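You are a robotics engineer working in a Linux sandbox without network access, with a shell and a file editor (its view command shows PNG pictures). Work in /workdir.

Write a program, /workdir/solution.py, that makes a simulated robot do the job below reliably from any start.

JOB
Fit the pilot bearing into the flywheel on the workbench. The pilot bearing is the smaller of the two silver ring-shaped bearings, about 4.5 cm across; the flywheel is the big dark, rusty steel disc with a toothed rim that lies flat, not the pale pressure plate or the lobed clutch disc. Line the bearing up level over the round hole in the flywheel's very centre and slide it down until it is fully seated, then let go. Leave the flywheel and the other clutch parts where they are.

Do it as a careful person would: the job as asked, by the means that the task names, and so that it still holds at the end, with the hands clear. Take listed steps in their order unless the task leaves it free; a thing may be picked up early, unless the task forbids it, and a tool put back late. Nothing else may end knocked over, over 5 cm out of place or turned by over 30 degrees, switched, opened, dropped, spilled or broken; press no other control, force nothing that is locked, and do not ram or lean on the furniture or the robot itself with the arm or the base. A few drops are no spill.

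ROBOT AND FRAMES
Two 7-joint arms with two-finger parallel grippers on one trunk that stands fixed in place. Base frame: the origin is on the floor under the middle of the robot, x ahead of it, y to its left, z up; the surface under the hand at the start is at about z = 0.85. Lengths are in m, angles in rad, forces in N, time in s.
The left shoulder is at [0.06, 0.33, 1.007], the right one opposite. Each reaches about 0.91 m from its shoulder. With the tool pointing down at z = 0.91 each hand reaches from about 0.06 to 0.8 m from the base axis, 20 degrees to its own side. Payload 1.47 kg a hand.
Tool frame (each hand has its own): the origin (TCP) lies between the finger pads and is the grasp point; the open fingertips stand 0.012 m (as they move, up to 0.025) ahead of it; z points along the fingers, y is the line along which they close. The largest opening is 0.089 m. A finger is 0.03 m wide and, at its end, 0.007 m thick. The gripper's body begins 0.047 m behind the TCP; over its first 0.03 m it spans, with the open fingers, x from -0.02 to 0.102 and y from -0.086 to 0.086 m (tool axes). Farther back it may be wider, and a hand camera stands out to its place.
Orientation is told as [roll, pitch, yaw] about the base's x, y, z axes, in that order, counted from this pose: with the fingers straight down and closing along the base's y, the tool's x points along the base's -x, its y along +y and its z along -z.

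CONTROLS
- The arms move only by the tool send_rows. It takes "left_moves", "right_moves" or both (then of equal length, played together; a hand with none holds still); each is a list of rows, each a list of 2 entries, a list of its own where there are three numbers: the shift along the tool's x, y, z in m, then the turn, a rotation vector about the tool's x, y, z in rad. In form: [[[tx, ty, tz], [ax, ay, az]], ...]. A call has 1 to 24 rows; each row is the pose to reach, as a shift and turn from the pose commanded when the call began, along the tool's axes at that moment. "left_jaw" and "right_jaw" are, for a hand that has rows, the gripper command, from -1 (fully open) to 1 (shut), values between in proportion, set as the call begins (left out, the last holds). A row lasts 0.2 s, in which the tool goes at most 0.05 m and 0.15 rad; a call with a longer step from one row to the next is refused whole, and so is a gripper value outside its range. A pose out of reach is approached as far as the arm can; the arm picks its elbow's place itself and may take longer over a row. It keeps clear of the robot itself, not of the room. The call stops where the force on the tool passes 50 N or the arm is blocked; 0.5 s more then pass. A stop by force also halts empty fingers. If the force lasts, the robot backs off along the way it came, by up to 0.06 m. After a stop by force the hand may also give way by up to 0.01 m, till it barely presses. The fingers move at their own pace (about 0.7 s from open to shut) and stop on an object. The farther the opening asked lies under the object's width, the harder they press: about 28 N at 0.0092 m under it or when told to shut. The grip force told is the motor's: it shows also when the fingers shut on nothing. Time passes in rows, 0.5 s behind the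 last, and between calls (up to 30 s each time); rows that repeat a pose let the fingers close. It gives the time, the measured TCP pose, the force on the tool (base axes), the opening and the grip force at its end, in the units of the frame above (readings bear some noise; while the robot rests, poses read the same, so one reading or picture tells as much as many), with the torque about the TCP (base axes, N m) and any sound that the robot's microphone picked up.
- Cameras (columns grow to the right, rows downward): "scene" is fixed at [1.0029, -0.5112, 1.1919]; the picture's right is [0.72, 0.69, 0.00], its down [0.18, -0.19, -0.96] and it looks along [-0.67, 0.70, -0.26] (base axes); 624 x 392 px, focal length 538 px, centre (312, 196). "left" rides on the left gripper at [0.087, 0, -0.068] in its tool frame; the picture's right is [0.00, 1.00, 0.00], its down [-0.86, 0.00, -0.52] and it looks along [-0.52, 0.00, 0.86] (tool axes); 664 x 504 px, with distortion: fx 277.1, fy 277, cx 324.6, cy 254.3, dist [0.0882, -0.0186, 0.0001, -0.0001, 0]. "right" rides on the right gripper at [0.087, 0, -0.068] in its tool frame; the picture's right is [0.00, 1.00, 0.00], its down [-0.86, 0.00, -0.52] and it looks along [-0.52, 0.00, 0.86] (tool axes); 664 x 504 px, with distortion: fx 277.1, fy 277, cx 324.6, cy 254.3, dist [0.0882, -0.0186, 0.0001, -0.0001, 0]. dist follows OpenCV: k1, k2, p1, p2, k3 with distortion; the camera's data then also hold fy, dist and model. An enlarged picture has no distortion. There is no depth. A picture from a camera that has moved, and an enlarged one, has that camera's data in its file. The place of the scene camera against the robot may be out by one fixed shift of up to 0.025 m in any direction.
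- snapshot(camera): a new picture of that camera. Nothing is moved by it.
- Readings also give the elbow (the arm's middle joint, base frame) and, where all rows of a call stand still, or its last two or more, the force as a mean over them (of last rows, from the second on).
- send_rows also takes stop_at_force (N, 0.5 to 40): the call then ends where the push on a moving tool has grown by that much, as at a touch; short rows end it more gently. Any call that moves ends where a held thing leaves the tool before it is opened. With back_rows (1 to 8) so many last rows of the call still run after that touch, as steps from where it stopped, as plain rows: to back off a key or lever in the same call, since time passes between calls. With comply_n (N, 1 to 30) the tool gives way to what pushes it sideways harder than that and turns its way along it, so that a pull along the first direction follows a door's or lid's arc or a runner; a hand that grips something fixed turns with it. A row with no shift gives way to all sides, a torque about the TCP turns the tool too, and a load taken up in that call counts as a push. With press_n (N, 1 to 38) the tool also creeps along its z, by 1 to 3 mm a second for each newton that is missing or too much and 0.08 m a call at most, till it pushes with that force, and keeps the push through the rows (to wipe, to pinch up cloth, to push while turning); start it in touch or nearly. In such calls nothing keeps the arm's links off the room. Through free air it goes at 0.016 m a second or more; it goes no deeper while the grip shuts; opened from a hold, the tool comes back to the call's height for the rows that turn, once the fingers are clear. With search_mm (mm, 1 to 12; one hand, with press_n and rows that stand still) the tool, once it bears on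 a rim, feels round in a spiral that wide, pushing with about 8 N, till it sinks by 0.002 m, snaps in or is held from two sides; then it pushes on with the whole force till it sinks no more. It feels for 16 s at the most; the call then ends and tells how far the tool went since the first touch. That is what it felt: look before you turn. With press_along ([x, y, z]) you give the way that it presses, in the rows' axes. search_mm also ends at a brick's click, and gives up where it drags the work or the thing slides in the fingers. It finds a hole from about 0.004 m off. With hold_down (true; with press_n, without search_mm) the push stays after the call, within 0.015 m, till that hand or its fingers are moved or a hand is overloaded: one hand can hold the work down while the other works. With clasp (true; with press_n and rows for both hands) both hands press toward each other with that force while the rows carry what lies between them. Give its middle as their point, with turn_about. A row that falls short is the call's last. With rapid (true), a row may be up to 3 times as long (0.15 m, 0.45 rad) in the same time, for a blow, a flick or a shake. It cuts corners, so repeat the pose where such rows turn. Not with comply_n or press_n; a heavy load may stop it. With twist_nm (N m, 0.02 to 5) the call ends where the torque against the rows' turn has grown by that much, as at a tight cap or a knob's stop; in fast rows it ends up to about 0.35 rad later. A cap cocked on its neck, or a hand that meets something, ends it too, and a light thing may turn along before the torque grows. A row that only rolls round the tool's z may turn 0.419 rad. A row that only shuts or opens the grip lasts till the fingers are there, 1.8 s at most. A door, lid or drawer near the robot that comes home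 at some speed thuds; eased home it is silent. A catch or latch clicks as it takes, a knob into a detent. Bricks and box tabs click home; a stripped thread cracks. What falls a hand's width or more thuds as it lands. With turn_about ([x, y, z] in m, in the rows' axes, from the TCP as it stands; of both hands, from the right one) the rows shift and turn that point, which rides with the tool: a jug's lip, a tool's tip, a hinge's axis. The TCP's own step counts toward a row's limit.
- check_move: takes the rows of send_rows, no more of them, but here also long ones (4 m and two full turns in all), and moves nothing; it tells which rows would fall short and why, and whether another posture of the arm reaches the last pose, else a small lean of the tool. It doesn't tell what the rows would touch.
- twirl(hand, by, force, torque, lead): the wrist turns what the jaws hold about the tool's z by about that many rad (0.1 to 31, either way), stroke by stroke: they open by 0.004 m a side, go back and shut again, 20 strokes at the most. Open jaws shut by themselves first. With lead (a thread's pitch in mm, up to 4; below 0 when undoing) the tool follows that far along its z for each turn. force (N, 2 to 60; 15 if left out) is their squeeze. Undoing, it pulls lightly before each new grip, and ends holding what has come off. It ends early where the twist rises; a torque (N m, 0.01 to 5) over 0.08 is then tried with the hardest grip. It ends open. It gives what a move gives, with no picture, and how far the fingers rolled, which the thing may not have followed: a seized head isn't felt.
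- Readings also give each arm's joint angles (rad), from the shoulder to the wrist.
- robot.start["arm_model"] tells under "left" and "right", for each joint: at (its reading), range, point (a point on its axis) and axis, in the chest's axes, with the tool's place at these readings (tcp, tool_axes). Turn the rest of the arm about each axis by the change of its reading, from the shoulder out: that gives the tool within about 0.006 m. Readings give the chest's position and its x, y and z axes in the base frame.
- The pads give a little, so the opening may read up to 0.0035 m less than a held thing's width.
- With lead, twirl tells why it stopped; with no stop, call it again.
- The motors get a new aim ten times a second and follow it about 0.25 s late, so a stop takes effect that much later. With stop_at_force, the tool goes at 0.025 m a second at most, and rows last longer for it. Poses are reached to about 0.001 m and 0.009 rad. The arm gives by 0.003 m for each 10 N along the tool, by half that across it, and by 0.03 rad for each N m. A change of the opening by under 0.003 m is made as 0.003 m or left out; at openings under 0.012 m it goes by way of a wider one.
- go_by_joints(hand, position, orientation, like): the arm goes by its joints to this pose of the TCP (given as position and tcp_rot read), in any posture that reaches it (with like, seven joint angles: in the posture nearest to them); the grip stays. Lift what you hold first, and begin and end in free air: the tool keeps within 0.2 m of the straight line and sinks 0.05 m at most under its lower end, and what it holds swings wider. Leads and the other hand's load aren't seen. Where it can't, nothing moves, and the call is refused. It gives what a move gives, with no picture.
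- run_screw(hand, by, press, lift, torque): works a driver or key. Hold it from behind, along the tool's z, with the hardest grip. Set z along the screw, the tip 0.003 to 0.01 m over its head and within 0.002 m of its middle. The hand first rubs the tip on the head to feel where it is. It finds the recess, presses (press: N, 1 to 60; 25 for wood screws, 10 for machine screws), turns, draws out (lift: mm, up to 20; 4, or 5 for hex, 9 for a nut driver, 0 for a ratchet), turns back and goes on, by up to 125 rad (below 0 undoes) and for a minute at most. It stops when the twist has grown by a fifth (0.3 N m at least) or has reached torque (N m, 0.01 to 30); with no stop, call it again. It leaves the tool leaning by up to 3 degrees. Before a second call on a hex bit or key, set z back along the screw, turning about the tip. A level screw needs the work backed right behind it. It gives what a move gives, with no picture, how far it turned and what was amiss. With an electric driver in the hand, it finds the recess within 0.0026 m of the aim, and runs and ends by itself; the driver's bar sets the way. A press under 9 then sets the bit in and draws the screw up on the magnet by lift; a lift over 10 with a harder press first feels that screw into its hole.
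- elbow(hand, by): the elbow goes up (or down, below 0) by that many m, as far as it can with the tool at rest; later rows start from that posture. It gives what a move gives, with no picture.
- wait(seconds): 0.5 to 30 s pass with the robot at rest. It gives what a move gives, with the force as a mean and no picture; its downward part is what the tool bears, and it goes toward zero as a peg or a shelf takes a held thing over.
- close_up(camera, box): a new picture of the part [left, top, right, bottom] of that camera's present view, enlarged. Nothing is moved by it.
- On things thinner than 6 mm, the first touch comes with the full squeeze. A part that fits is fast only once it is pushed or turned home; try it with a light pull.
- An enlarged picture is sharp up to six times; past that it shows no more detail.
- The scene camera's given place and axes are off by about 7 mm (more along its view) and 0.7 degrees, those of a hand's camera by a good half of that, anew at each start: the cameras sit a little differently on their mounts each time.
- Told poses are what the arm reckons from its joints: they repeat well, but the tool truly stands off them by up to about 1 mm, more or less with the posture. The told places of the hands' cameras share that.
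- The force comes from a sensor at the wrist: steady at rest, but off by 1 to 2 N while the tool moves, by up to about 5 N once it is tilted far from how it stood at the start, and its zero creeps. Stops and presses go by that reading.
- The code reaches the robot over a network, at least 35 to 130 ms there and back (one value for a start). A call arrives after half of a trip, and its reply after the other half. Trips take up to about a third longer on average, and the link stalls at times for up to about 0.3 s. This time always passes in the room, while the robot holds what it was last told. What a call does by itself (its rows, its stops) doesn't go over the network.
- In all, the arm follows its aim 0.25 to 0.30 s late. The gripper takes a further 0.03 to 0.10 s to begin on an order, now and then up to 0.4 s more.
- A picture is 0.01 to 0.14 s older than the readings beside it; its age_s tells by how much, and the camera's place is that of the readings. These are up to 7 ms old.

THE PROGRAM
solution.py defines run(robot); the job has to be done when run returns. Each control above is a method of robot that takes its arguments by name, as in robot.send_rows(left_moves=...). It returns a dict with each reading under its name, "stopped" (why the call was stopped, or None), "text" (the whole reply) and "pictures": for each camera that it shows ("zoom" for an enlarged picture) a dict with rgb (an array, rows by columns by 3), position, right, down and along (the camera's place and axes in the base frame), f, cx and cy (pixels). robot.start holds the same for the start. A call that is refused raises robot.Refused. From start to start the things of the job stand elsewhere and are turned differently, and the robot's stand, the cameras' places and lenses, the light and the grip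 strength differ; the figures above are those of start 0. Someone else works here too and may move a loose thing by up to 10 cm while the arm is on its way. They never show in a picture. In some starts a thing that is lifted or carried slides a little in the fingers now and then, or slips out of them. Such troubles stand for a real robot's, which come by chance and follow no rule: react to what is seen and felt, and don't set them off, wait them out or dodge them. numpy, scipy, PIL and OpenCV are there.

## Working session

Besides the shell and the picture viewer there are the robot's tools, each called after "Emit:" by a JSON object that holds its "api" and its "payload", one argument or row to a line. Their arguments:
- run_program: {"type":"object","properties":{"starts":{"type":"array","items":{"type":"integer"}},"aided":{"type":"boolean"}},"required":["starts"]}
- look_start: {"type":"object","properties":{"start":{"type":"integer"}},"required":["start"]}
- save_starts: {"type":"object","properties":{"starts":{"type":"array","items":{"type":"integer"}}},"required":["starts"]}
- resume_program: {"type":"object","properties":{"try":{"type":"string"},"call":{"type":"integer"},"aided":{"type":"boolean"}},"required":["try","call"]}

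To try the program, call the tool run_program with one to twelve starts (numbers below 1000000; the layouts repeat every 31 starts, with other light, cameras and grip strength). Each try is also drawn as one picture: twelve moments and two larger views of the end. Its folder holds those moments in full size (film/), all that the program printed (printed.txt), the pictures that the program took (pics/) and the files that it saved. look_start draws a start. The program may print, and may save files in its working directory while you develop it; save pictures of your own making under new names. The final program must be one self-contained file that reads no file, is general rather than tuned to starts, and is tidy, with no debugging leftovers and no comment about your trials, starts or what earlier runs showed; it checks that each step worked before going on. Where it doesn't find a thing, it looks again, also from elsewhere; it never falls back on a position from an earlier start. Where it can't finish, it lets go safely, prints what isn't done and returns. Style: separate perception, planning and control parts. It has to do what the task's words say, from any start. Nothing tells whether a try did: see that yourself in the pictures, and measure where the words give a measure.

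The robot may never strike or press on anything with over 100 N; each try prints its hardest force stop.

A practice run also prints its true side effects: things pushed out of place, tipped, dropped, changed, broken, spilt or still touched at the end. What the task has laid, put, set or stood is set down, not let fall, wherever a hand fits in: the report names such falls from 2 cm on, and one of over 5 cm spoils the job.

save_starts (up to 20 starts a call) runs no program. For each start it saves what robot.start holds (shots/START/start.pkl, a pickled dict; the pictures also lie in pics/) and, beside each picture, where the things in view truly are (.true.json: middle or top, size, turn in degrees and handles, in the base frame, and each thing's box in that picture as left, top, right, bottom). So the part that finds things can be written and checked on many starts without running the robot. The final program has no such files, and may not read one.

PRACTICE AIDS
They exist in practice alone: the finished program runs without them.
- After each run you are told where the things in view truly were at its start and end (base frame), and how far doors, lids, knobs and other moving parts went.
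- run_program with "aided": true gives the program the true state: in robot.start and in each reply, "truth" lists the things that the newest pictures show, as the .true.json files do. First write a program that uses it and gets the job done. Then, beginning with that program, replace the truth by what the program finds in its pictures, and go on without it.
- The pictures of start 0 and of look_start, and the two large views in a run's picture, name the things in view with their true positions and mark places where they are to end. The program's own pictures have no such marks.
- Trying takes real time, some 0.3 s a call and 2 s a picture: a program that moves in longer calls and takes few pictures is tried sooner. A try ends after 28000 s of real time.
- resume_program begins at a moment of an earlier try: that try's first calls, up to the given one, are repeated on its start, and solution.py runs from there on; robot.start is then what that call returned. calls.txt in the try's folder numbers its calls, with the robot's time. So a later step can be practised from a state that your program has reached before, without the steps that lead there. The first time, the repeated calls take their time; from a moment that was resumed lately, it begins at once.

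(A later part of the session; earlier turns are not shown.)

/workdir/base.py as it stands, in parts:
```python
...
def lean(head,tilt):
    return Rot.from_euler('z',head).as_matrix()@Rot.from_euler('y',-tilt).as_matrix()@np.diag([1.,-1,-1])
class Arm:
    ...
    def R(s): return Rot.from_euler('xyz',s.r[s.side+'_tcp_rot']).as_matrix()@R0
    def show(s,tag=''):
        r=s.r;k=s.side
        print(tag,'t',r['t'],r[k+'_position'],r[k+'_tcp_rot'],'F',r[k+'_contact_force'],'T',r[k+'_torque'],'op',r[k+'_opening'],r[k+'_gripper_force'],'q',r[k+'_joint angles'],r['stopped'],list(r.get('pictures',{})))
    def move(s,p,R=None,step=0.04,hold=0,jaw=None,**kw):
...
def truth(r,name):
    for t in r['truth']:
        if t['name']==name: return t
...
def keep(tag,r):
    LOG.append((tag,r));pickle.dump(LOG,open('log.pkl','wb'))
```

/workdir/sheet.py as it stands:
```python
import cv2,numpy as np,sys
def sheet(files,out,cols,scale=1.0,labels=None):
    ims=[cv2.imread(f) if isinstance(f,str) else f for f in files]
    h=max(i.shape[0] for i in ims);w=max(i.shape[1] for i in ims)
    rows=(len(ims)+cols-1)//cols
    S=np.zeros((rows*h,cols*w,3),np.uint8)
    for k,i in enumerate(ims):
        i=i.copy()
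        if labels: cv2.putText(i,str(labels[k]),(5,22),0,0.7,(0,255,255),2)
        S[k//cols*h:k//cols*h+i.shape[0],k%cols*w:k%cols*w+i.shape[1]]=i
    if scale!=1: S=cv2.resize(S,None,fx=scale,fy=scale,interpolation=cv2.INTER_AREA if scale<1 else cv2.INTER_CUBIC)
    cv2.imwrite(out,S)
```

View /workdir/v/a.png

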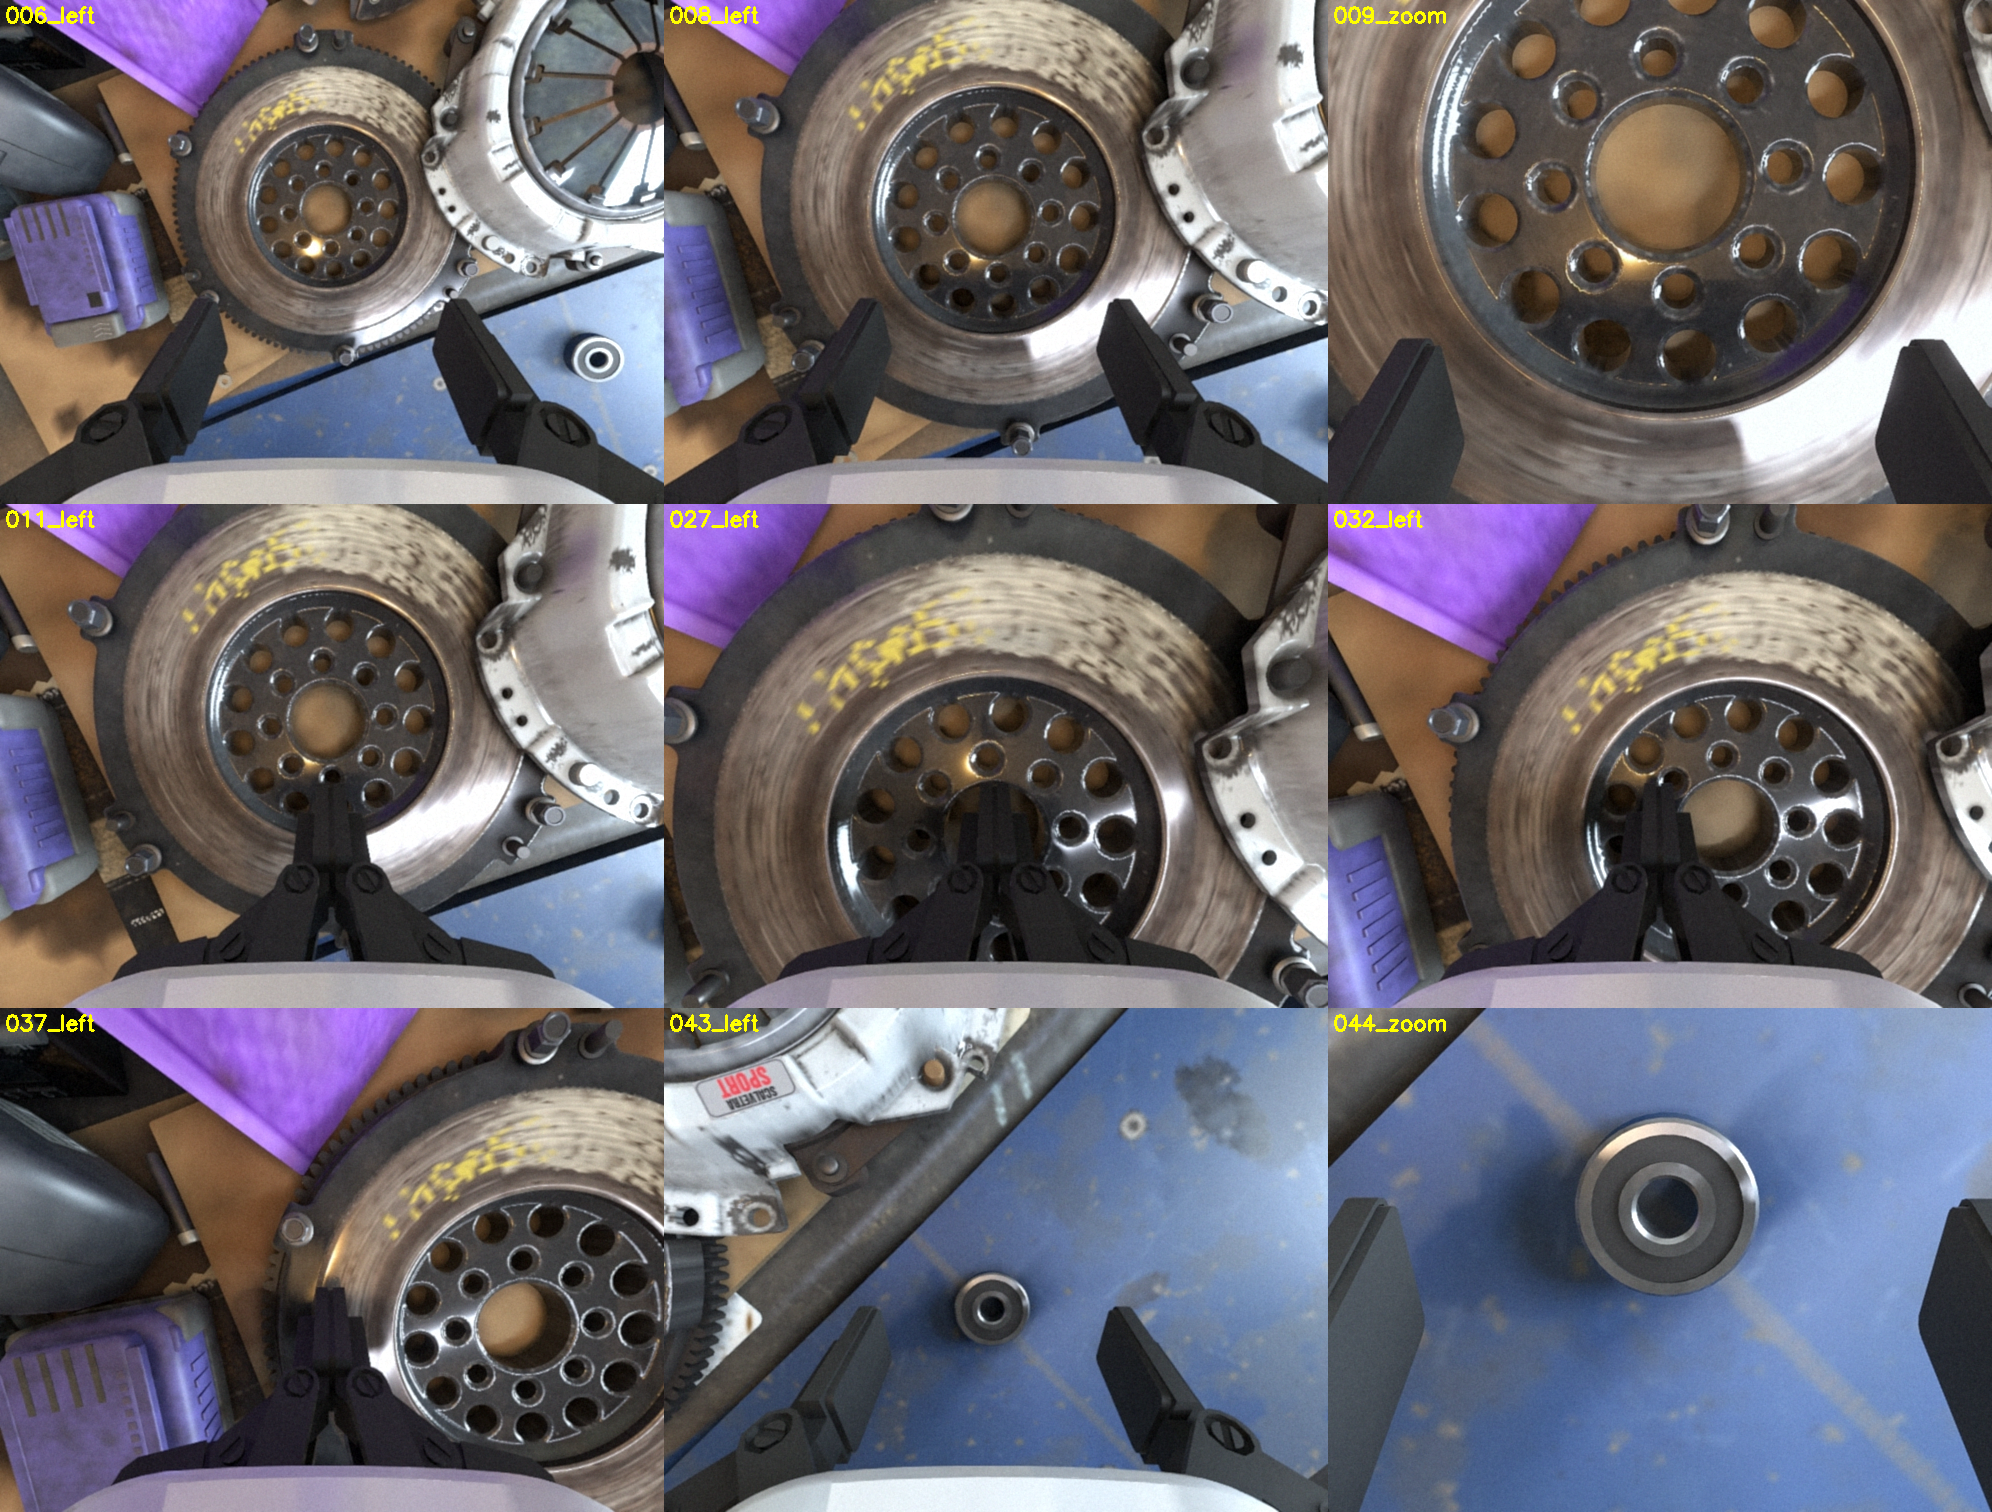

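```bash
cd /workdir; cat >> base.py <<'E'
def proj(pic,P):
    d=np.array(P)-pic['position'];z=d@pic['along']
    return np.array([pic['cx']+pic['f']*(d@pic['right'])/z,pic['cy']+pic['f']*(d@pic['down'])/z]),z
def scene_zoom(robot,P,half=0.06):
    pic=robot.start['pictures']['scene'];c,z=proj(pic,P);r=half*pic['f']/z
    H,W=pic['rgb'].shape[:2]
    box=[max(0,int(c[0]-r)),max(0,int(c[1]-r*.63)),min(W,int(c[0]+r)),min(H,int(c[1]+r*.63))]
    try: return robot.close_up(camera='scene',box=box)
    except robot.Refused as e: print('refused',e)
def tip(op): return 0.012+np.sqrt(0.055**2-(0.035465-(0.0887-op)/2)**2)-0.04204
def jaw(op): return 1-2*op/0.0887
def corner(op): return np.array([-0.015,0,tip(op)])
def tb(r):
    t=truth(r,'pilot bearing');print('   truth',t and (t['centre'],t['tilt'],t['foot_top_z']))
E
cat > ex2.py <<'E'
def run(robot):
    st=robot.start
    b=np.array(truth(st,'pilot bearing')['centre']);f=np.array(truth(st,"flywheel's centre bore")['top'])
    side='left' if f[1]>0 else 'right';sg=1 if side=='left' else -1
    A=Arm(robot,side);O=Arm(robot,'right' if sg>0 else 'left')
    O.move([0.30,-sg*0.42,1.15])
    A.move([0.45,sg*0.15,1.05],lean(sg*np.radians(-100),0))
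    T=np.radians(25)
    hb=np.arctan2(b[1]-sg*.33,b[0]-.06);R=lean(hb,T);u=np.array([np.cos(hb),np.sin(hb),0])
    g=np.array([b[0],b[1],0.85])-0.003*u
    A.move(g+[0,0,0.05]-R@corner(0.06),R,jaw=jaw(0.06),hold=2);A.show('above')
    r=robot.snapshot(camera=side);keep('above',r);tb(r)
    b=np.array(truth(r,'pilot bearing')['centre']);g=np.array([b[0],b[1],0.85])-0.003*u
    A.move(g+[0,0,0.008]-R@corner(0.06),R,hold=1);A.show('pre')
    A.move(g+[0,0,-0.006]-R@corner(0.06),R,step=0.002,stop_at_force=3);A.show('touch')
    z0=(A.p+A.R@corner(A.r[side+'_opening']))[2];print('bench',z0)
    g[2]=z0+0.005
    A.move(g-R@corner(0.044),R,hold=1);A.show('at')
    A.move(A.p,A.R,jaw=1,hold=3);A.show('grip')
    keep('grip',robot.snapshot(camera=side))
    A.move(A.p+[0,0,0.02],R,step=0.01);A.show('lift')
    r=robot.close_up(camera=side,box=[225,230,425,380]);keep('held',r);tb(r)
    keep('side',scene_zoom(robot,b+[0,0,0.025]))
    A.move(A.p+[0,0,0.045],R,step=0.02)
    h=np.arctan2(f[1]-sg*.33,f[0]-.06);R=lean(h,T);u=np.array([np.cos(h),np.sin(h),0])
    def at(z,back=0): return np.array([f[0],f[1],z+0.005])-(0.003+back)*u-R@corner(0.044)
    A.move(at(0.915,0.05),R,step=0.025,hold=1);A.show('back')
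    r=robot.snapshot(camera=side);keep('back',r);tb(r)
    r=robot.close_up(camera=side,box=[175,140,475,370]);keep('backz',r)
    A.move(at(0.89),R,step=0.02,hold=1);A.move(at(0.88),R,hold=1);A.show('hover')
    r=robot.close_up(camera=side,box=[175,190,475,420]);keep('hover',r);tb(r)
    A.move(at(0.862),R,step=0.001,stop_at_force=4);A.show('down');print('bottom',(A.p+A.R@corner(0.044))[2]-0.005)
    r=robot.close_up(camera=side,box=[175,190,475,420]);keep('down',r);tb(r)
    A.move(A.p,A.R,jaw=jaw(0.056),hold=3);A.show('open')
    r=robot.close_up(camera=side,box=[175,190,475,420]);keep('open',r);tb(r)
    A.move(at(0.91,0.04),R);
    r=robot.close_up(camera=side,box=[225,160,425,310]);keep('after',r);tb(r)
    print(r['truth'])
E
cat base.py ex2.py > solution.py
```

```text
(no output)
```

Emit:
{"api": "run_program", "payload": {
  "starts": [7],
  "aided": true
}}

```text
start 7: the program ran to its end; ended at 31 s after 25 calls; force stops 0; side effects: none; picture: runs/004_start7/film.png
truly, at the start (base frame, m): pilot bearing middle [0.491, 0.098, 0.855], turned -20.0 degrees; flywheel's centre bore top [0.741, 0.004, 0.857], turned -90.0 degrees; cover bolt middle [0.653, -0.084, 0.884], turned -90.0 degrees; cover bolt middle [0.62, 0.036, 0.884], turned -90.0 degrees; plastic tag middle [0.63, -0.035, 0.851], turned -90.0 degrees; plastic tag middle [0.631, -0.269, 0.851], turned -90.0 degrees; small washer middle [0.624, 0.16, 0.853], turned -90.0 degrees; pressure plate middle [0.736, -0.211, 0.894], turned -90.0 degrees; black card end middle [0.665, 0.168, 0.853], turned to 0.0 degrees (shut 0.0, open 150.0); cover bolt middle [0.709, 0.125, 0.884], turned -90.0 degrees; flywheel middle [0.741, 0.004, 0.875], turned -90.0 degrees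; purple battery pack release button middle [0.723, 0.216, 0.895], slid to -0.0 (shut 0.0, open 0.003)
truly, at the end (base frame, m): pilot bearing middle [0.545, 0.059, 0.855], turned -23.0 degrees; flywheel's centre bore top [0.741, 0.004, 0.857], turned -90.0 degrees; flywheel middle [0.741, 0.004, 0.875], turned -90.0 degrees; cover bolt middle [0.62, 0.036, 0.884], turned -90.0 degrees; cover bolt middle [0.708, 0.125, 0.884], turned -90.0 degrees; oily cardboard middle [0.765, 0.025, 0.851], turned -90.0 degrees; cover bolt middle [0.652, -0.084, 0.884], turned -90.0 degrees; plastic tag middle [0.63, -0.035, 0.851], turned -90.0 degrees; cover bolt middle [0.829, 0.093, 0.884], turned -90.0 degrees; cardboard sheet middle [0.775, -0.087, 0.855], turned -90.0 degrees; flattened wiper sleeve middle [0.73, 0.166, 0.853], turned -90.0 degrees; black card end middle [0.664, 0.168, 0.853], turned to 0.0 degrees (shut 0.0, open 150.0); small washer middle [0.624, 0.16, 0.853], turned -90.0 degrees; black card end middle [0.796, 0.165, 0.853], turned to 0.0 degrees (shut 0.0, open 150.0); purple battery pack release button middle [0.722, 0.216, 0.895], slid to -0.0 (shut 0.0, open 0.003); purple battery pack middle [0.769, 0.206, 0.878], turned -102.0 degrees
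truly, parts that move: black card end turns from 0 (shut) to 150 (open) degrees: 0 at the start, 0 to 0 on the way, 0 at the end; purple battery pack release button slides from 0 (shut) to 3 (open) mm: -0 at the start, -0 to -0 on the way, -0 at the end; black card end turns from 0 (shut) to 150 (open) degrees: 0 at the start, 0 to 0 on the way, 0 at the end; parts scale tare button slides from 0 (shut) to 2 (open) mm: -0 at the start, -0 to -0 on the way, -0 at the end; black card end turns from 0 (shut) to 150 (open) degrees: 0 at the start, 0 to 0 on the way, 0 at the end
1.279, 0.134, 0.641, -0.065] None []
   truth ([0.545, 0.059, 0.855], 0, [0.85, 0.861])
   truth ([0.545, 0.059, 0.855], 0, [0.85, 0.861])
[{'name': 'pilot bearing', 'centre': [0.545, 0.059, 0.855], 'size': [0.044, 0.044, 0.011], 'yaw': -23.0, 'tilt': 0, 'foot_top_z': [0.85, 0.861]}, {'name': "flywheel's centre bore", 'top': [0.741, 0.004, 0.857], 'size': [0.045, 0.045], 'yaw': -90.0}, {'name': 'flywheel', 'centre': [0.741, 0.004, 0.875], 'size': [0.274, 0.274, 0.036], 'yaw': -90.0, 'tilt': 0, 'foot_top_z': [0.858, 0.893]}, {'name': 'cover bolt', 'centre': [0.62, 0.036, 0.884], 'size': [0.016, 0.016, 0.026], 'yaw': -90.0, 'tilt': 0, 'foot_top_z': [0.871, 0.897]}, {'name': 'cover bolt', 'centre': [0.708, 0.125, 0.884], 'size': [0.016, 0.016, 0.026], 'yaw': -90.0, 'tilt': 0, 'foot_top_z': [0.871, 0.897]}, {'name': 'oily cardboard', 'centre': [0.765, 0.025, 0.851], 'size': [0.63, 0.32, 0.003], 'yaw': -90.0, 'tilt': 0, 'foot_top_z': [0.85, 0.853]}, {'name': 'cover bolt', 'centre': [0.652, -0.084, 0.884], 'size': [0.016, 0.016, 0.026], 'yaw': -90.0, 'tilt': 0, 'foot_top_z': [0.871, 0.897]}, {'name': 'plastic tag', 'centre': [0.63, -0.035, 0.851], 'size': [0.077, 0.039, 0.001], 'yaw': -90.0, 'tilt': 0, 'foot_top_z':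 [0.85, 0.851]}, {'name': 'cover bolt', 'centre': [0.829, 0.093, 0.884], 'size': [0.016, 0.016, 0.026], 'yaw': -90.0, 'tilt': 0, 'foot_top_z': [0.871, 0.897]}, {'name': 'cardboard sheet', 'centre': [0.775, -0.087, 0.855], 'size': [0.478, 0.289, 0.005], 'yaw': -90.0, 'tilt': 0, 'foot_top_z': [0.853, 0.858]}, {'name': 'flattened wiper sleeve', 'centre': [0.73, 0.166, 0.853], 'size': [0.033, 0.067, 0.001], 'yaw': -90.0, 'tilt': 0, 'foot_top_z': [0.853, 0.854]}, {'name': 'cover bolt', 'centre': [0.861, -0.028, 0.884], 'size': [0.016, 0.016, 0.026], 'yaw': -90.0, 'tilt': 0, 'foot_top_z': [0.871, 0.897]}, {'name': 'black card end', 'centre': [0.664, 0.168, 0.853], 'moves': 'turns', 'axis': [0.0, -1.0, 0.0], 'pivot': [0.697, 0.166, 0.853], 'now': 0.0, 'shut_open': [0.0, 150.0]}, {'name': 'small washer', 'centre': [0.624, 0.16, 0.853], 'size': [0.014, 0.014, 0.001], 'yaw': -90.0, 'tilt': 0, 'foot_top_z': [0.853, 0.854]}, {'name': 'black card end', 'centre': [0.796, 0.165, 0.853], 'moves': 'turns', 'axis': [0.0, -1.0, 0.0], 'pivot': [0.764, 0.166, 0.853], 'now': 0.0, 'shut_open': [0.0, 150.0]}, {'name': 'purple battery pack release button', 'centre': [0.722, 0.216, 0.895], 'moves': 'slides', 'axis': [0.0, -0.01, -1.0], 'now': -0.0, 'shut_open': [0.0, 0.003]}]
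```

```bash
cd /workdir; cut -c1-230 runs/004_start7/printed.txt | head -40; cat > vr.py <<'E'
import sys,glob,os
from sheet import *
d=sys.argv[1];fs=sorted(f for f in glob.glob(d+'/pics/*.png') if not os.path.basename(f).startswith('000'))
if len(sys.argv)>2: fs=fs[int(sys.argv[2]):int(sys.argv[3])]
sheet(fs,'v/a.png',3 if len(fs)<=9 else 4,0.8 if len(fs)<=9 else 0.65,labels=[os.path.basename(f) for f in fs])
E
python3 vr.py runs/004_start7
```

```text
above t 8.7 [0.4921, 0.0959, 0.9253] [0.0, 0.436, 2.648] F [0.2, 0.1, 0.2] T [0.01, 0.06, -0.01] op 0.06 0.1 q [0.675, -0.108, -0.182, 2.461, -0.051, 0.351, 0.04] None []
   truth ([0.491, 0.098, 0.855], 0, [0.85, 0.861])
pre t 10.0 [0.4926, 0.098, 0.8836] [0.0, 0.436, 2.646] F [0.3, -0.1, 0.2] T [0.02, 0.06, 0.0] op 0.06 0.1 q [0.677, -0.014, -0.185, 2.505, -0.002, 0.215, -0.003] None []
touch t 11.9 [0.4931, 0.0971, 0.8758] [0.0, 0.436, 2.646] F [0.3, -0.1, 0.5] T [0.02, 0.06, 0.0] op 0.06 0.0 q [0.677, 0.009, -0.182, 2.506, 0.009, 0.19, -0.009] stopped in row 6 (left hand): the force on the tool changed by as mu
bench 0.8506606147462908
at t 12.9 [0.4916, 0.0979, 0.883] [0.0, 0.436, 2.646] F [0.3, 0.1, 0.1] T [-0.01, 0.06, -0.01] op 0.06 0.0 q [0.675, -0.016, -0.182, 2.508, -0.005, 0.211, 0.002] None []
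grip t 15.1 [0.4916, 0.0979, 0.883] [0.0, 0.436, 2.646] F [0.3, 0.1, 0.1] T [-0.02, 0.05, -0.01] op 0.0 23.0 q [0.675, -0.016, -0.182, 2.508, -0.005, 0.211, 0.002] None []
lift t 16.4 [0.4918, 0.0979, 0.9037] [0.0, 0.44, 2.656] F [0.5, 0.1, 0.2] T [0.0, 0.09, -0.02] op 0.0 23.2 q [0.665, -0.066, -0.176, 2.492, -0.045, 0.276, 0.042] None []
   truth ([0.545, 0.059, 0.855], 0, [0.85, 0.861])
back t 20.4 [0.6962, 0.0244, 0.9473] [0.005, 0.433, 2.693] F [0.5, 0.2, 0.1] T [-0.03, 0.08, -0.02] op 0.0 22.3 q [0.564, 0.539, -0.147, 1.524, 0.127, 0.651, -0.08] None []
   truth ([0.545, 0.059, 0.855], 0, [0.85, 0.861])
hover t 22.9 [0.7421, 0.0039, 0.9133] [-0.002, 0.438, 2.69] F [0.1, 0.0, 0.2] T [0.0, 0.03, -0.01] op 0.0 22.9 q [0.534, 0.766, -0.131, 1.255, 0.134, 0.689, -0.075] None []
   truth ([0.545, 0.059, 0.855], 0, [0.85, 0.861])
down t 27.4 [0.7417, 0.0034, 0.8945] [-0.002, 0.436, 2.7] F [0.1, 0.2, 0.0] T [-0.02, 0.02, -0.01] op 0.0 22.6 q [0.538, 0.785, -0.131, 1.276, 0.134, 0.649, -0.065] None []
bottom 0.8619784641489591
   truth ([0.545, 0.059, 0.855], 0, [0.85, 0.861])
open t 29.3 [0.7422, 0.0021, 0.8944] [-0.002, 0.443, 2.7] F [3.8, -1.7, -0.5] T [-0.06, 0.01, -0.01] op 0.0569 0.0 q [0.539, 0.785, -0.131, 1.279, 0.134, 0.641, -0.065] None []
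   truth ([0.545, 0.059, 0.855], 0, [0.85, 0.861])
   truth ([0.545, 0.059, 0.855], 0, [0.85, 0.861])
[{'name': 'pilot bearing', 'centre': [0.545, 0.059, 0.855], 'size': [0.044, 0.044, 0.011], 'yaw': -23.0, 'tilt': 0, 'foot_top_z': [0.85, 0.861]}, {'name': "flywheel's centre bore", 'top': [0.741, 0.004, 0.857], 'size': [0.045, 0.0
```

View /workdir/v/a.png

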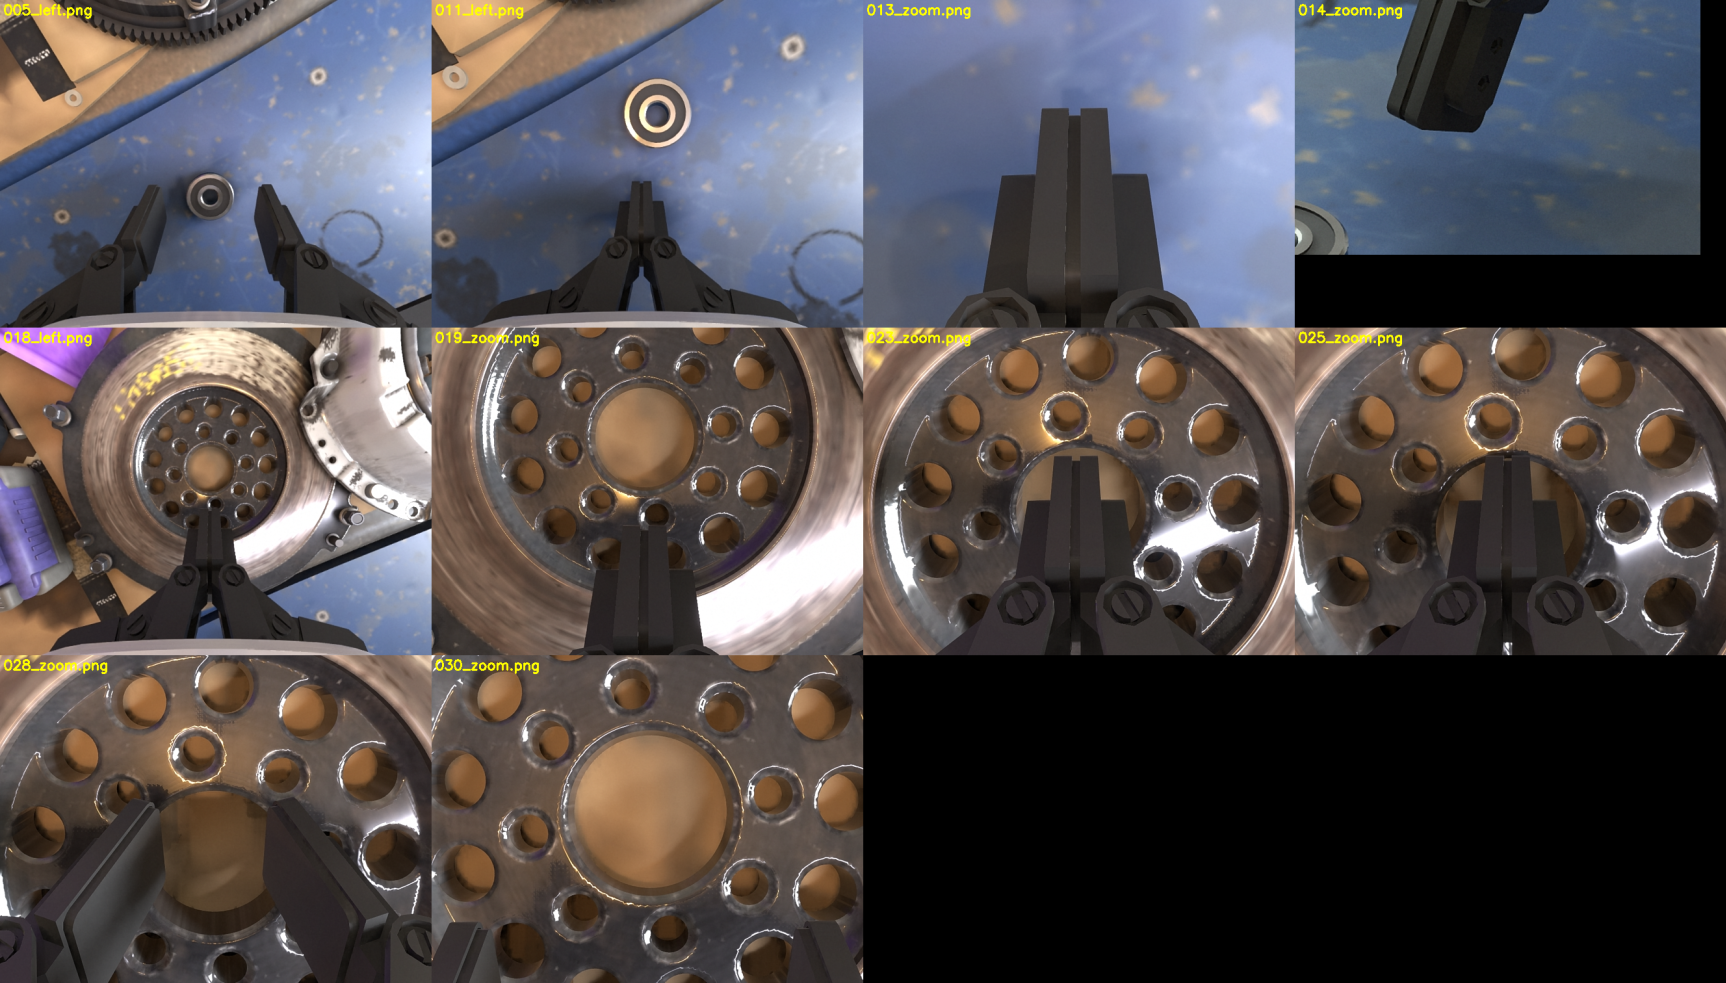

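```bash
cd /workdir; ls runs/004_start7/film; head -12 runs/004_start7/calls.txt; python3 -c "
from sheet import *
import glob
fs=sorted(glob.glob('runs/004_start7/film/*'))[2:8]
sheet(fs,'v/a.png',3,labels=[f[-10:] for f in fs])"
```

```text
00_0s.png
01_6s.png
02_6s.png
03_12s.png
04_12s.png
05_18s.png
06_18s.png
07_23s.png
08_23s.png
09_29s.png
10_29s.png
11_31s.png
1 3.0 s send_rows
2 5.7 s send_rows
3 8.7 s send_rows
4 8.8 s snapshot
5 10.0 s send_rows
6 11.9 s send_rows
7 12.9 s send_rows
8 15.1 s send_rows
9 15.1 s snapshot
10 16.4 s send_rows
11 16.4 s close_up
12 16.5 s close_up
```

View /workdir/v/a.png

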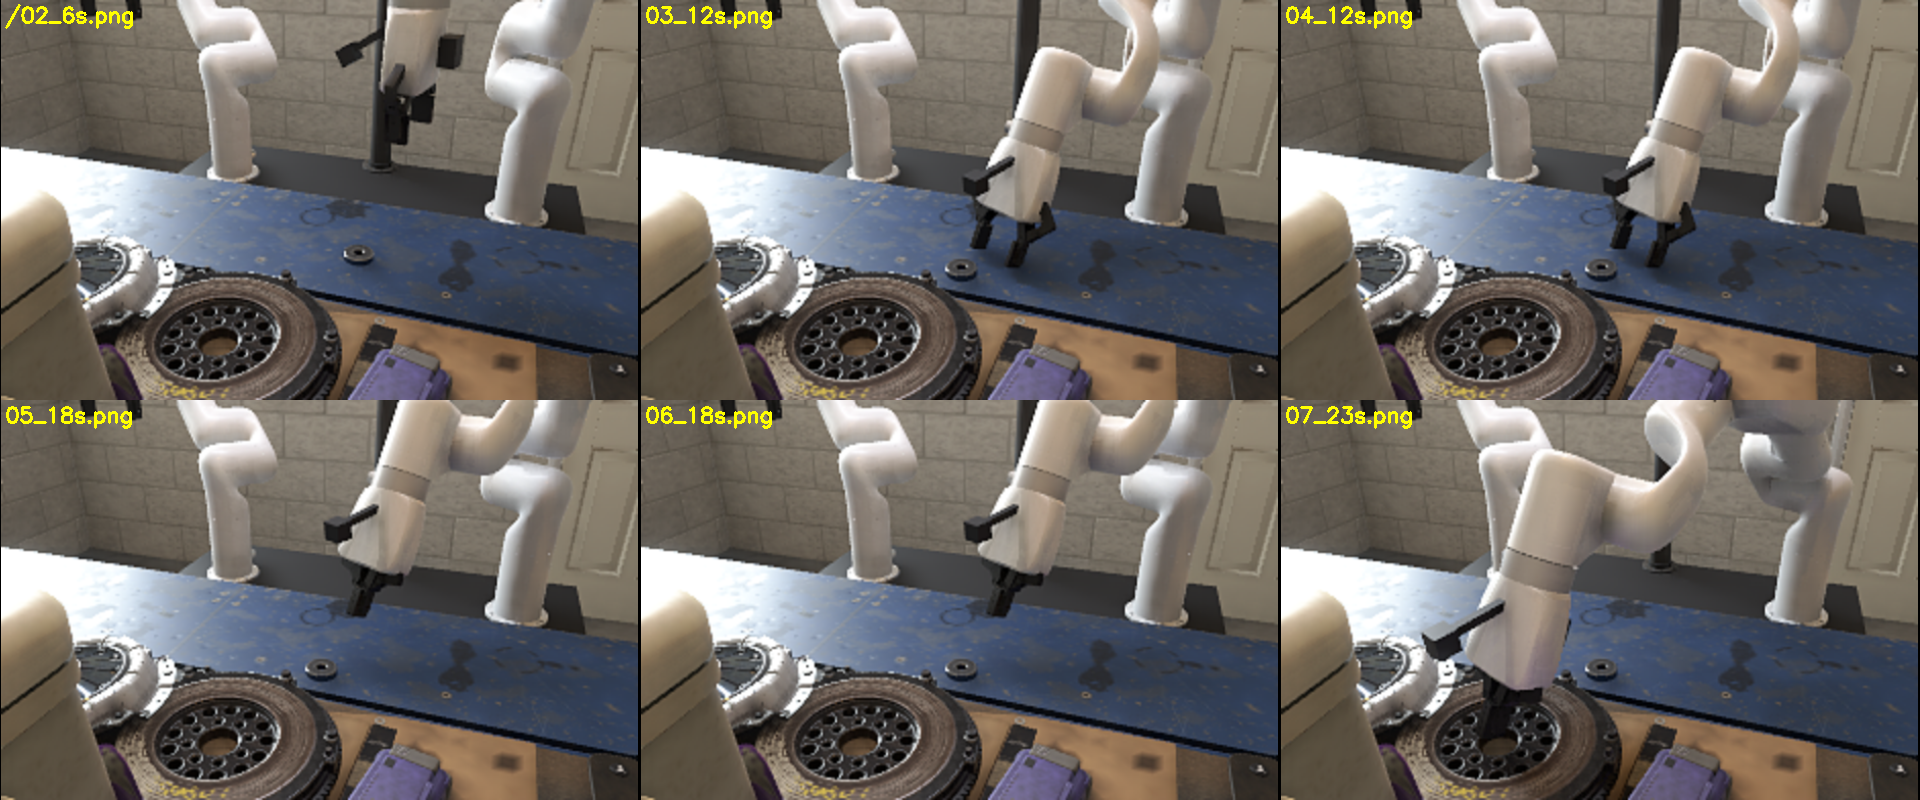

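```bash
cd /workdir; python3 - <<'E'
s=open('ex2.py').read()
a=s.index("    hb=np.arctan2");b=s.index("    A.move(g+[0,0,-0.006]")
s=s[:a]+'''    for k in range(3):
        hb=np.arctan2(b[1]-sg*.33,b[0]-.06);R=lean(hb,T);u=np.array([np.cos(hb),np.sin(hb),0])
        g=np.array([b[0],b[1],0.85])-0.003*u
        A.move(g+[0,0,0.05]-R@corner(0.06),R,jaw=jaw(0.06),hold=2);A.show('above')
        A.move(g+[0,0,0.015]-R@corner(0.06),R,hold=1);A.show('pre')
        r=robot.snapshot(camera=side);keep('above',r);tb(r)
        b2=np.array(truth(r,'pilot bearing')['centre'])
        if np.linalg.norm(b2-b)<0.002:break
        b=b2
'''+s[b:]
s=s.replace("    print(r['truth'])\n","")
open('ex2.py','w').write(s)
E
cat base.py ex2.py > solution.py
```

```text
(no output)
```

Emit:
{"api": "run_program", "payload": {
  "starts": [7],
  "aided": true
}}

```text
start 7: the program ran to its end; ended at 27 s after 25 calls; force stops 0; side effects: none; picture: runs/005_start7/film.png
truly, at the start (base frame, m): pilot bearing middle [0.491, 0.098, 0.855], turned -20.0 degrees; flywheel's centre bore top [0.741, 0.004, 0.857], turned -90.0 degrees; cover bolt middle [0.653, -0.084, 0.884], turned -90.0 degrees; cover bolt middle [0.62, 0.036, 0.884], turned -90.0 degrees; plastic tag middle [0.63, -0.035, 0.851], turned -90.0 degrees; plastic tag middle [0.631, -0.269, 0.851], turned -90.0 degrees; small washer middle [0.624, 0.16, 0.853], turned -90.0 degrees; pressure plate middle [0.736, -0.211, 0.894], turned -90.0 degrees; black card end middle [0.665, 0.168, 0.853], turned to 0.0 degrees (shut 0.0, open 150.0); cover bolt middle [0.709, 0.125, 0.884], turned -90.0 degrees; flywheel middle [0.741, 0.004, 0.875], turned -90.0 degrees; purple battery pack release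 button middle [0.723, 0.216, 0.895], slid to -0.0 (shut 0.0, open 0.003)
truly, at the end (base frame, m): pilot bearing middle [0.741, 0.004, 0.873], turned -20.0 degrees; flywheel's centre bore top [0.741, 0.004, 0.857], turned -90.0 degrees; flywheel middle [0.741, 0.004, 0.875], turned -90.0 degrees; cover bolt middle [0.62, 0.036, 0.884], turned -90.0 degrees; cover bolt middle [0.709, 0.125, 0.884], turned -90.0 degrees; oily cardboard middle [0.765, 0.025, 0.851], turned -90.0 degrees; cover bolt middle [0.652, -0.084, 0.884], turned -90.0 degrees; plastic tag middle [0.63, -0.035, 0.851], turned -90.0 degrees; cover bolt middle [0.829, 0.092, 0.884], turned -90.0 degrees; cardboard sheet middle [0.775, -0.087, 0.855], turned -90.0 degrees; flattened wiper sleeve middle [0.73, 0.166, 0.853], turned -90.0 degrees; black card end middle [0.664, 0.168, 0.853], turned to 0.0 degrees (shut 0.0, open 150.0); small washer middle [0.624, 0.16, 0.853], turned -90.0 degrees; black card end middle [0.797, 0.165, 0.853], turned to 0.0 degrees (shut 0.0, open 150.0); purple battery pack release button middle [0.723, 0.216, 0.895], slid to -0.0 (shut 0.0, open 0.003); purple battery pack middle [0.769, 0.206, 0.878], turned -102.0 degrees
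truly, parts that move: black card end turns from 0 (shut) to 150 (open) degrees: 0 at the start, 0 to 0 on the way, 0 at the end; purple battery pack release button slides from 0 (shut) to 3 (open) mm: -0 at the start, -0 to -0 on the way, -0 at the end; black card end turns from 0 (shut) to 150 (open) degrees: 0 at the start, 0 to 0 on the way, 0 at the end; parts scale tare button slides from 0 (shut) to 2 (open) mm: -0 at the start, -0 to -0 on the way, -0 at the end; black card end turns from 0 (shut) to 150 (open) degrees: 0 at the start, 0 to 0 on the way, 0 at the end
above t 8.0 [0.4923, 0.0965, 0.9251] [0.007, 0.434, 2.644] F [0.3, -0.3, 0.1] T [0.04, 0.06, 0.01] op 0.06 0.1 q [0.681, -0.108, -0.188, 2.461, -0.03, 0.351, 0.016] None []
pre t 9.0 [0.4927, 0.0975, 0.8896] [-0.007, 0.438, 2.648] F [0.3, -0.2, 0.3] T [0.04, 0.07, 0.02] op 0.06 0.1 q [0.672, -0.028, -0.183, 2.499, -0.042, 0.232, 0.035] None []
   truth ([0.491, 0.098, 0.855], 0, [0.85, 0.861])
touch t 11.5 [0.4927, 0.0966, 0.876] [-0.007, 0.438, 2.648] F [0.2, 0.0, 0.5] T [0.01, 0.06, -0.01] op 0.06 0.2 q [0.672, 0.009, -0.178, 2.508, -0.024, 0.187, 0.024] stopped in row 10 (left hand): the force on the tool changed by as much as was asked; the commanded pose now lies on the row's line, as far along as the tool got []
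bench 0.8508514541395047
at t 12.5 [0.4915, 0.0978, 0.8837] [0.009, 0.438, 2.646] F [0.2, 0.1, 0.1] T [-0.01, 0.04, 0.0] op 0.06 0.0 q [0.672, -0.017, -0.176, 2.51, 0.03, 0.209, -0.033] None []
grip t 14.3 [0.4915, 0.0976, 0.8837] [0.009, 0.438, 2.644] F [0.6, 0.1, 0.1] T [0.0, 0.06, 0.0] op 0.0437 28.3 q [0.672, -0.017, -0.176, 2.51, 0.033, 0.211, -0.037] None []
lift t 15.6 [0.4919, 0.0981, 0.9028] [0.002, 0.431, 2.649] F [0.5, -0.2, -0.8] T [0.03, 0.08, -0.01] op 0.0437 28.1 q [0.661, -0.063, -0.171, 2.485, -0.026, 0.286, 0.021] None []
   truth ([0.492, 0.099, 0.875], 1, [0.869, 0.881])
back t 19.6 [0.697, 0.0253, 0.9479] [0.003, 0.438, 2.695] F [0.2, 0.2, -1.1] T [-0.04, 0.03, -0.01] op 0.0437 27.9 q [0.553, 0.538, -0.134, 1.529, 0.117, 0.644, -0.072] None []
   truth ([0.697, 0.026, 0.92], 0, [0.914, 0.926])
hover t 22.1 [0.7419, 0.0035, 0.9131] [-0.004, 0.433, 2.702] F [0.2, -0.1, -0.7] T [0.02, 0.03, 0.0] op 0.0437 27.9 q [0.532, 0.77, -0.127, 1.248, 0.119, 0.698, -0.052] None []
   truth ([0.742, 0.005, 0.885], 1, [0.879, 0.891])
down t 24.5 [0.7416, 0.0035, 0.9089] [-0.003, 0.436, 2.691] F [0.0, 0.1, 0.9] T [0.01, 0.03, 0.01] op 0.0437 27.3 q [0.529, 0.77, -0.12, 1.26, 0.12, 0.681, -0.065] stopped in row 9 (left hand): the force on the tool changed by as much as was asked; the commanded pose now lies on the row's line, as far along as the tool got []
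bottom 0.8763785171159576
   truth ([0.742, 0.005, 0.881], 1, [0.874, 0.887])
open t 26.1 [0.7416, 0.0035, 0.9089] [-0.003, 0.436, 2.693] F [0.1, 0.0, 0.3] T [0.0, 0.03, 0.0] op 0.0556 0.1 q [0.529, 0.77, -0.12, 1.26, 0.12, 0.681, -0.065] None []
   truth ([0.741, 0.004, 0.873], 28, [0.853, 0.892])
   truth ([0.741, 0.004, 0.873], 28, [0.853, 0.892])
```

```bash
cd /workdir; python3 vr.py runs/005_start7 1 10
```

```text
(no output)
```

View /workdir/v/a.png

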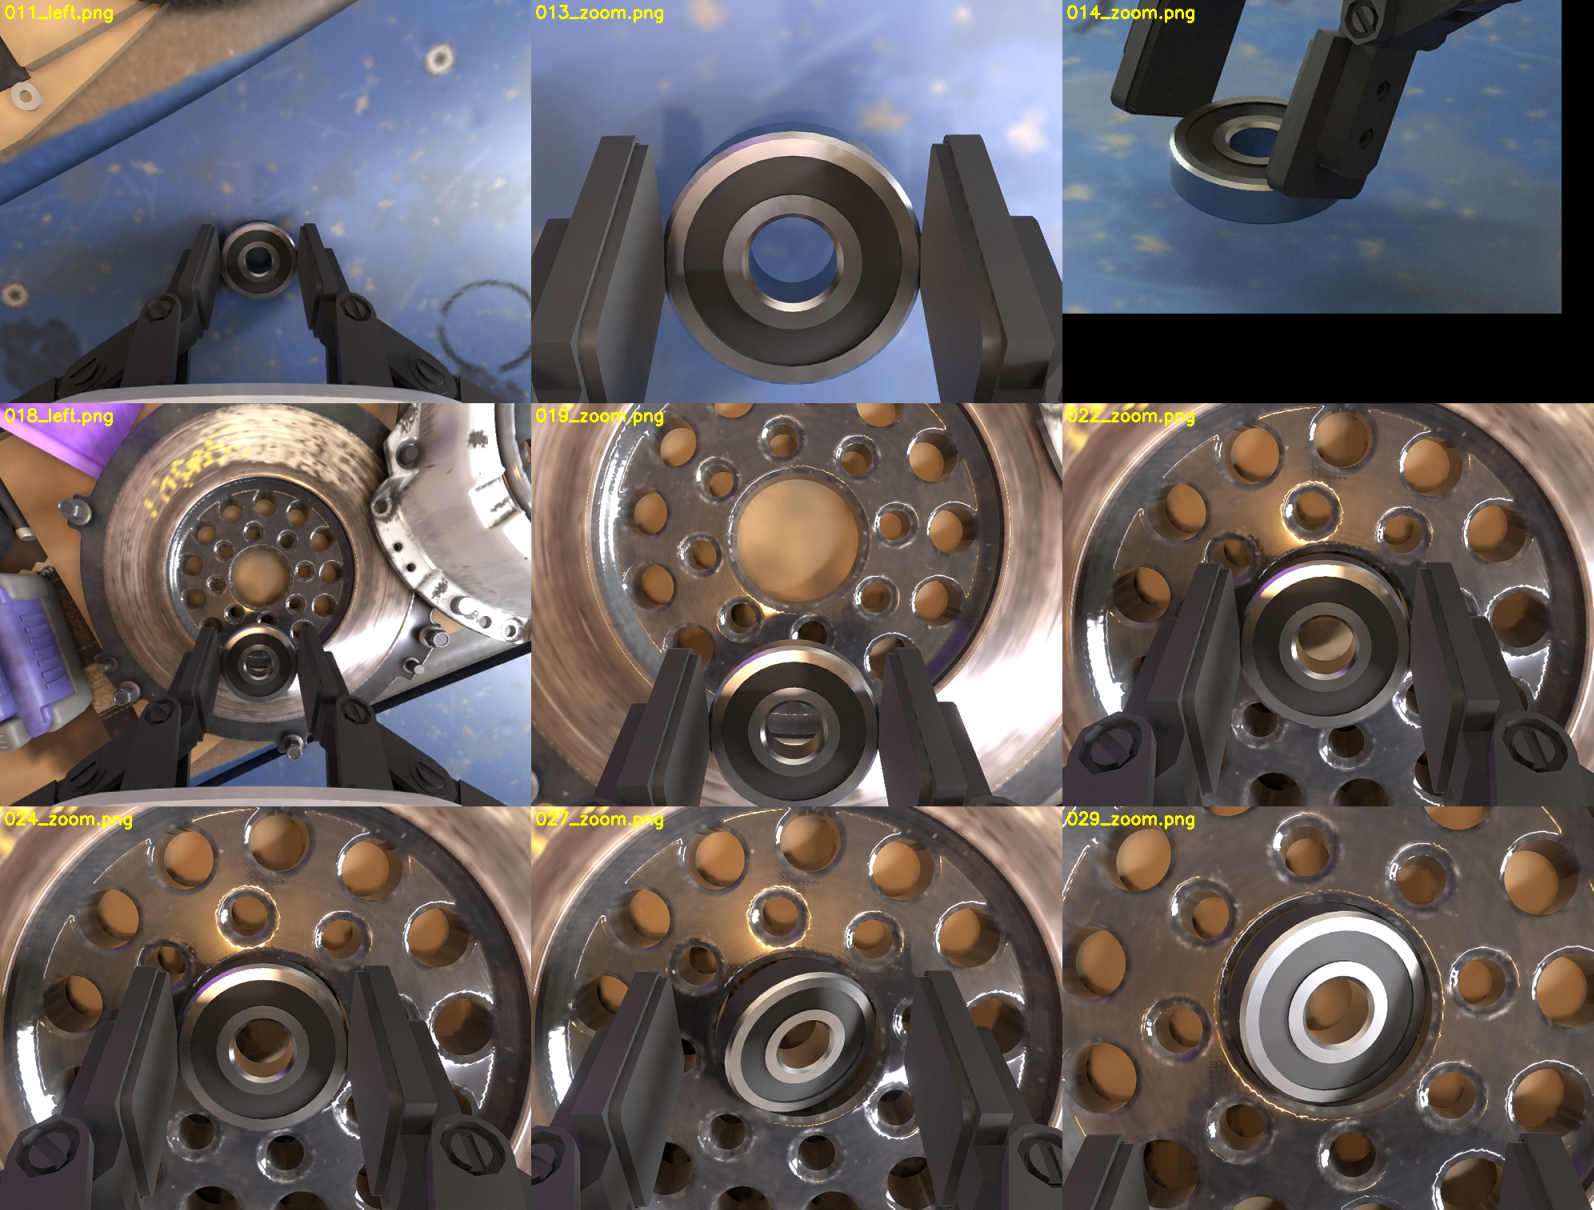

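```bash
cd /workdir; cat runs/005_start7/calls.txt | tr '\n' ';'; cat > ex3.py <<'E'
def run(robot):
    side='left';A=Arm(robot,side)
    def bot(): return A.p+A.R@corner(0.044)
    A.show('start');print(bot())
    A.move(A.p+[0,0,-0.01],step=0.001,stop_at_force=2);A.show('down');print(bot())
    dn=(A.R.T@[0,0,-1.]).tolist()
    z=[[0,0,0],[0,0,0]]
    A.r=robot.send_rows(left_moves=[z]*3,press_n=4,search_mm=3,press_along=dn);A.show('search');print(A.r['text'][-400:]);print(bot())
    r=robot.close_up(camera=side,box=[175,190,475,420]);keep('down',r);tb(r)
    A.move(A.p+[0,0,-0.008],step=0.001,stop_at_force=4);A.show('down');print(bot())
    r=robot.close_up(camera=side,box=[175,190,475,420]);keep('down',r);tb(r)
    A.move(A.p,A.R,jaw=jaw(0.056),hold=3);A.show('open')
    r=robot.close_up(camera=side,box=[175,190,475,420]);keep('open',r);tb(r)
E
cat base.py ex3.py > solution.py
```

```text
1 2.4 s send_rows;2 5.0 s send_rows;3 8.0 s send_rows;4 9.0 s send_rows;5 9.0 s snapshot;6 11.5 s send_rows;7 12.5 s send_rows;8 14.3 s send_rows;9 14.4 s snapshot;10 15.6 s send_rows;11 15.7 s close_up;12 15.7 s close_up;13 16.9 s send_rows;14 19.6 s send_rows;15 19.6 s snapshot;16 19.7 s close_up;17 21.1 s send_rows;18 22.1 s send_rows;19 22.2 s close_up;20 24.5 s send_rows;21 24.5 s close_up;22 26.1 s send_rows;23 26.2 s close_up;24 27.3 s send_rows;25 27.3 s close_up;
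```

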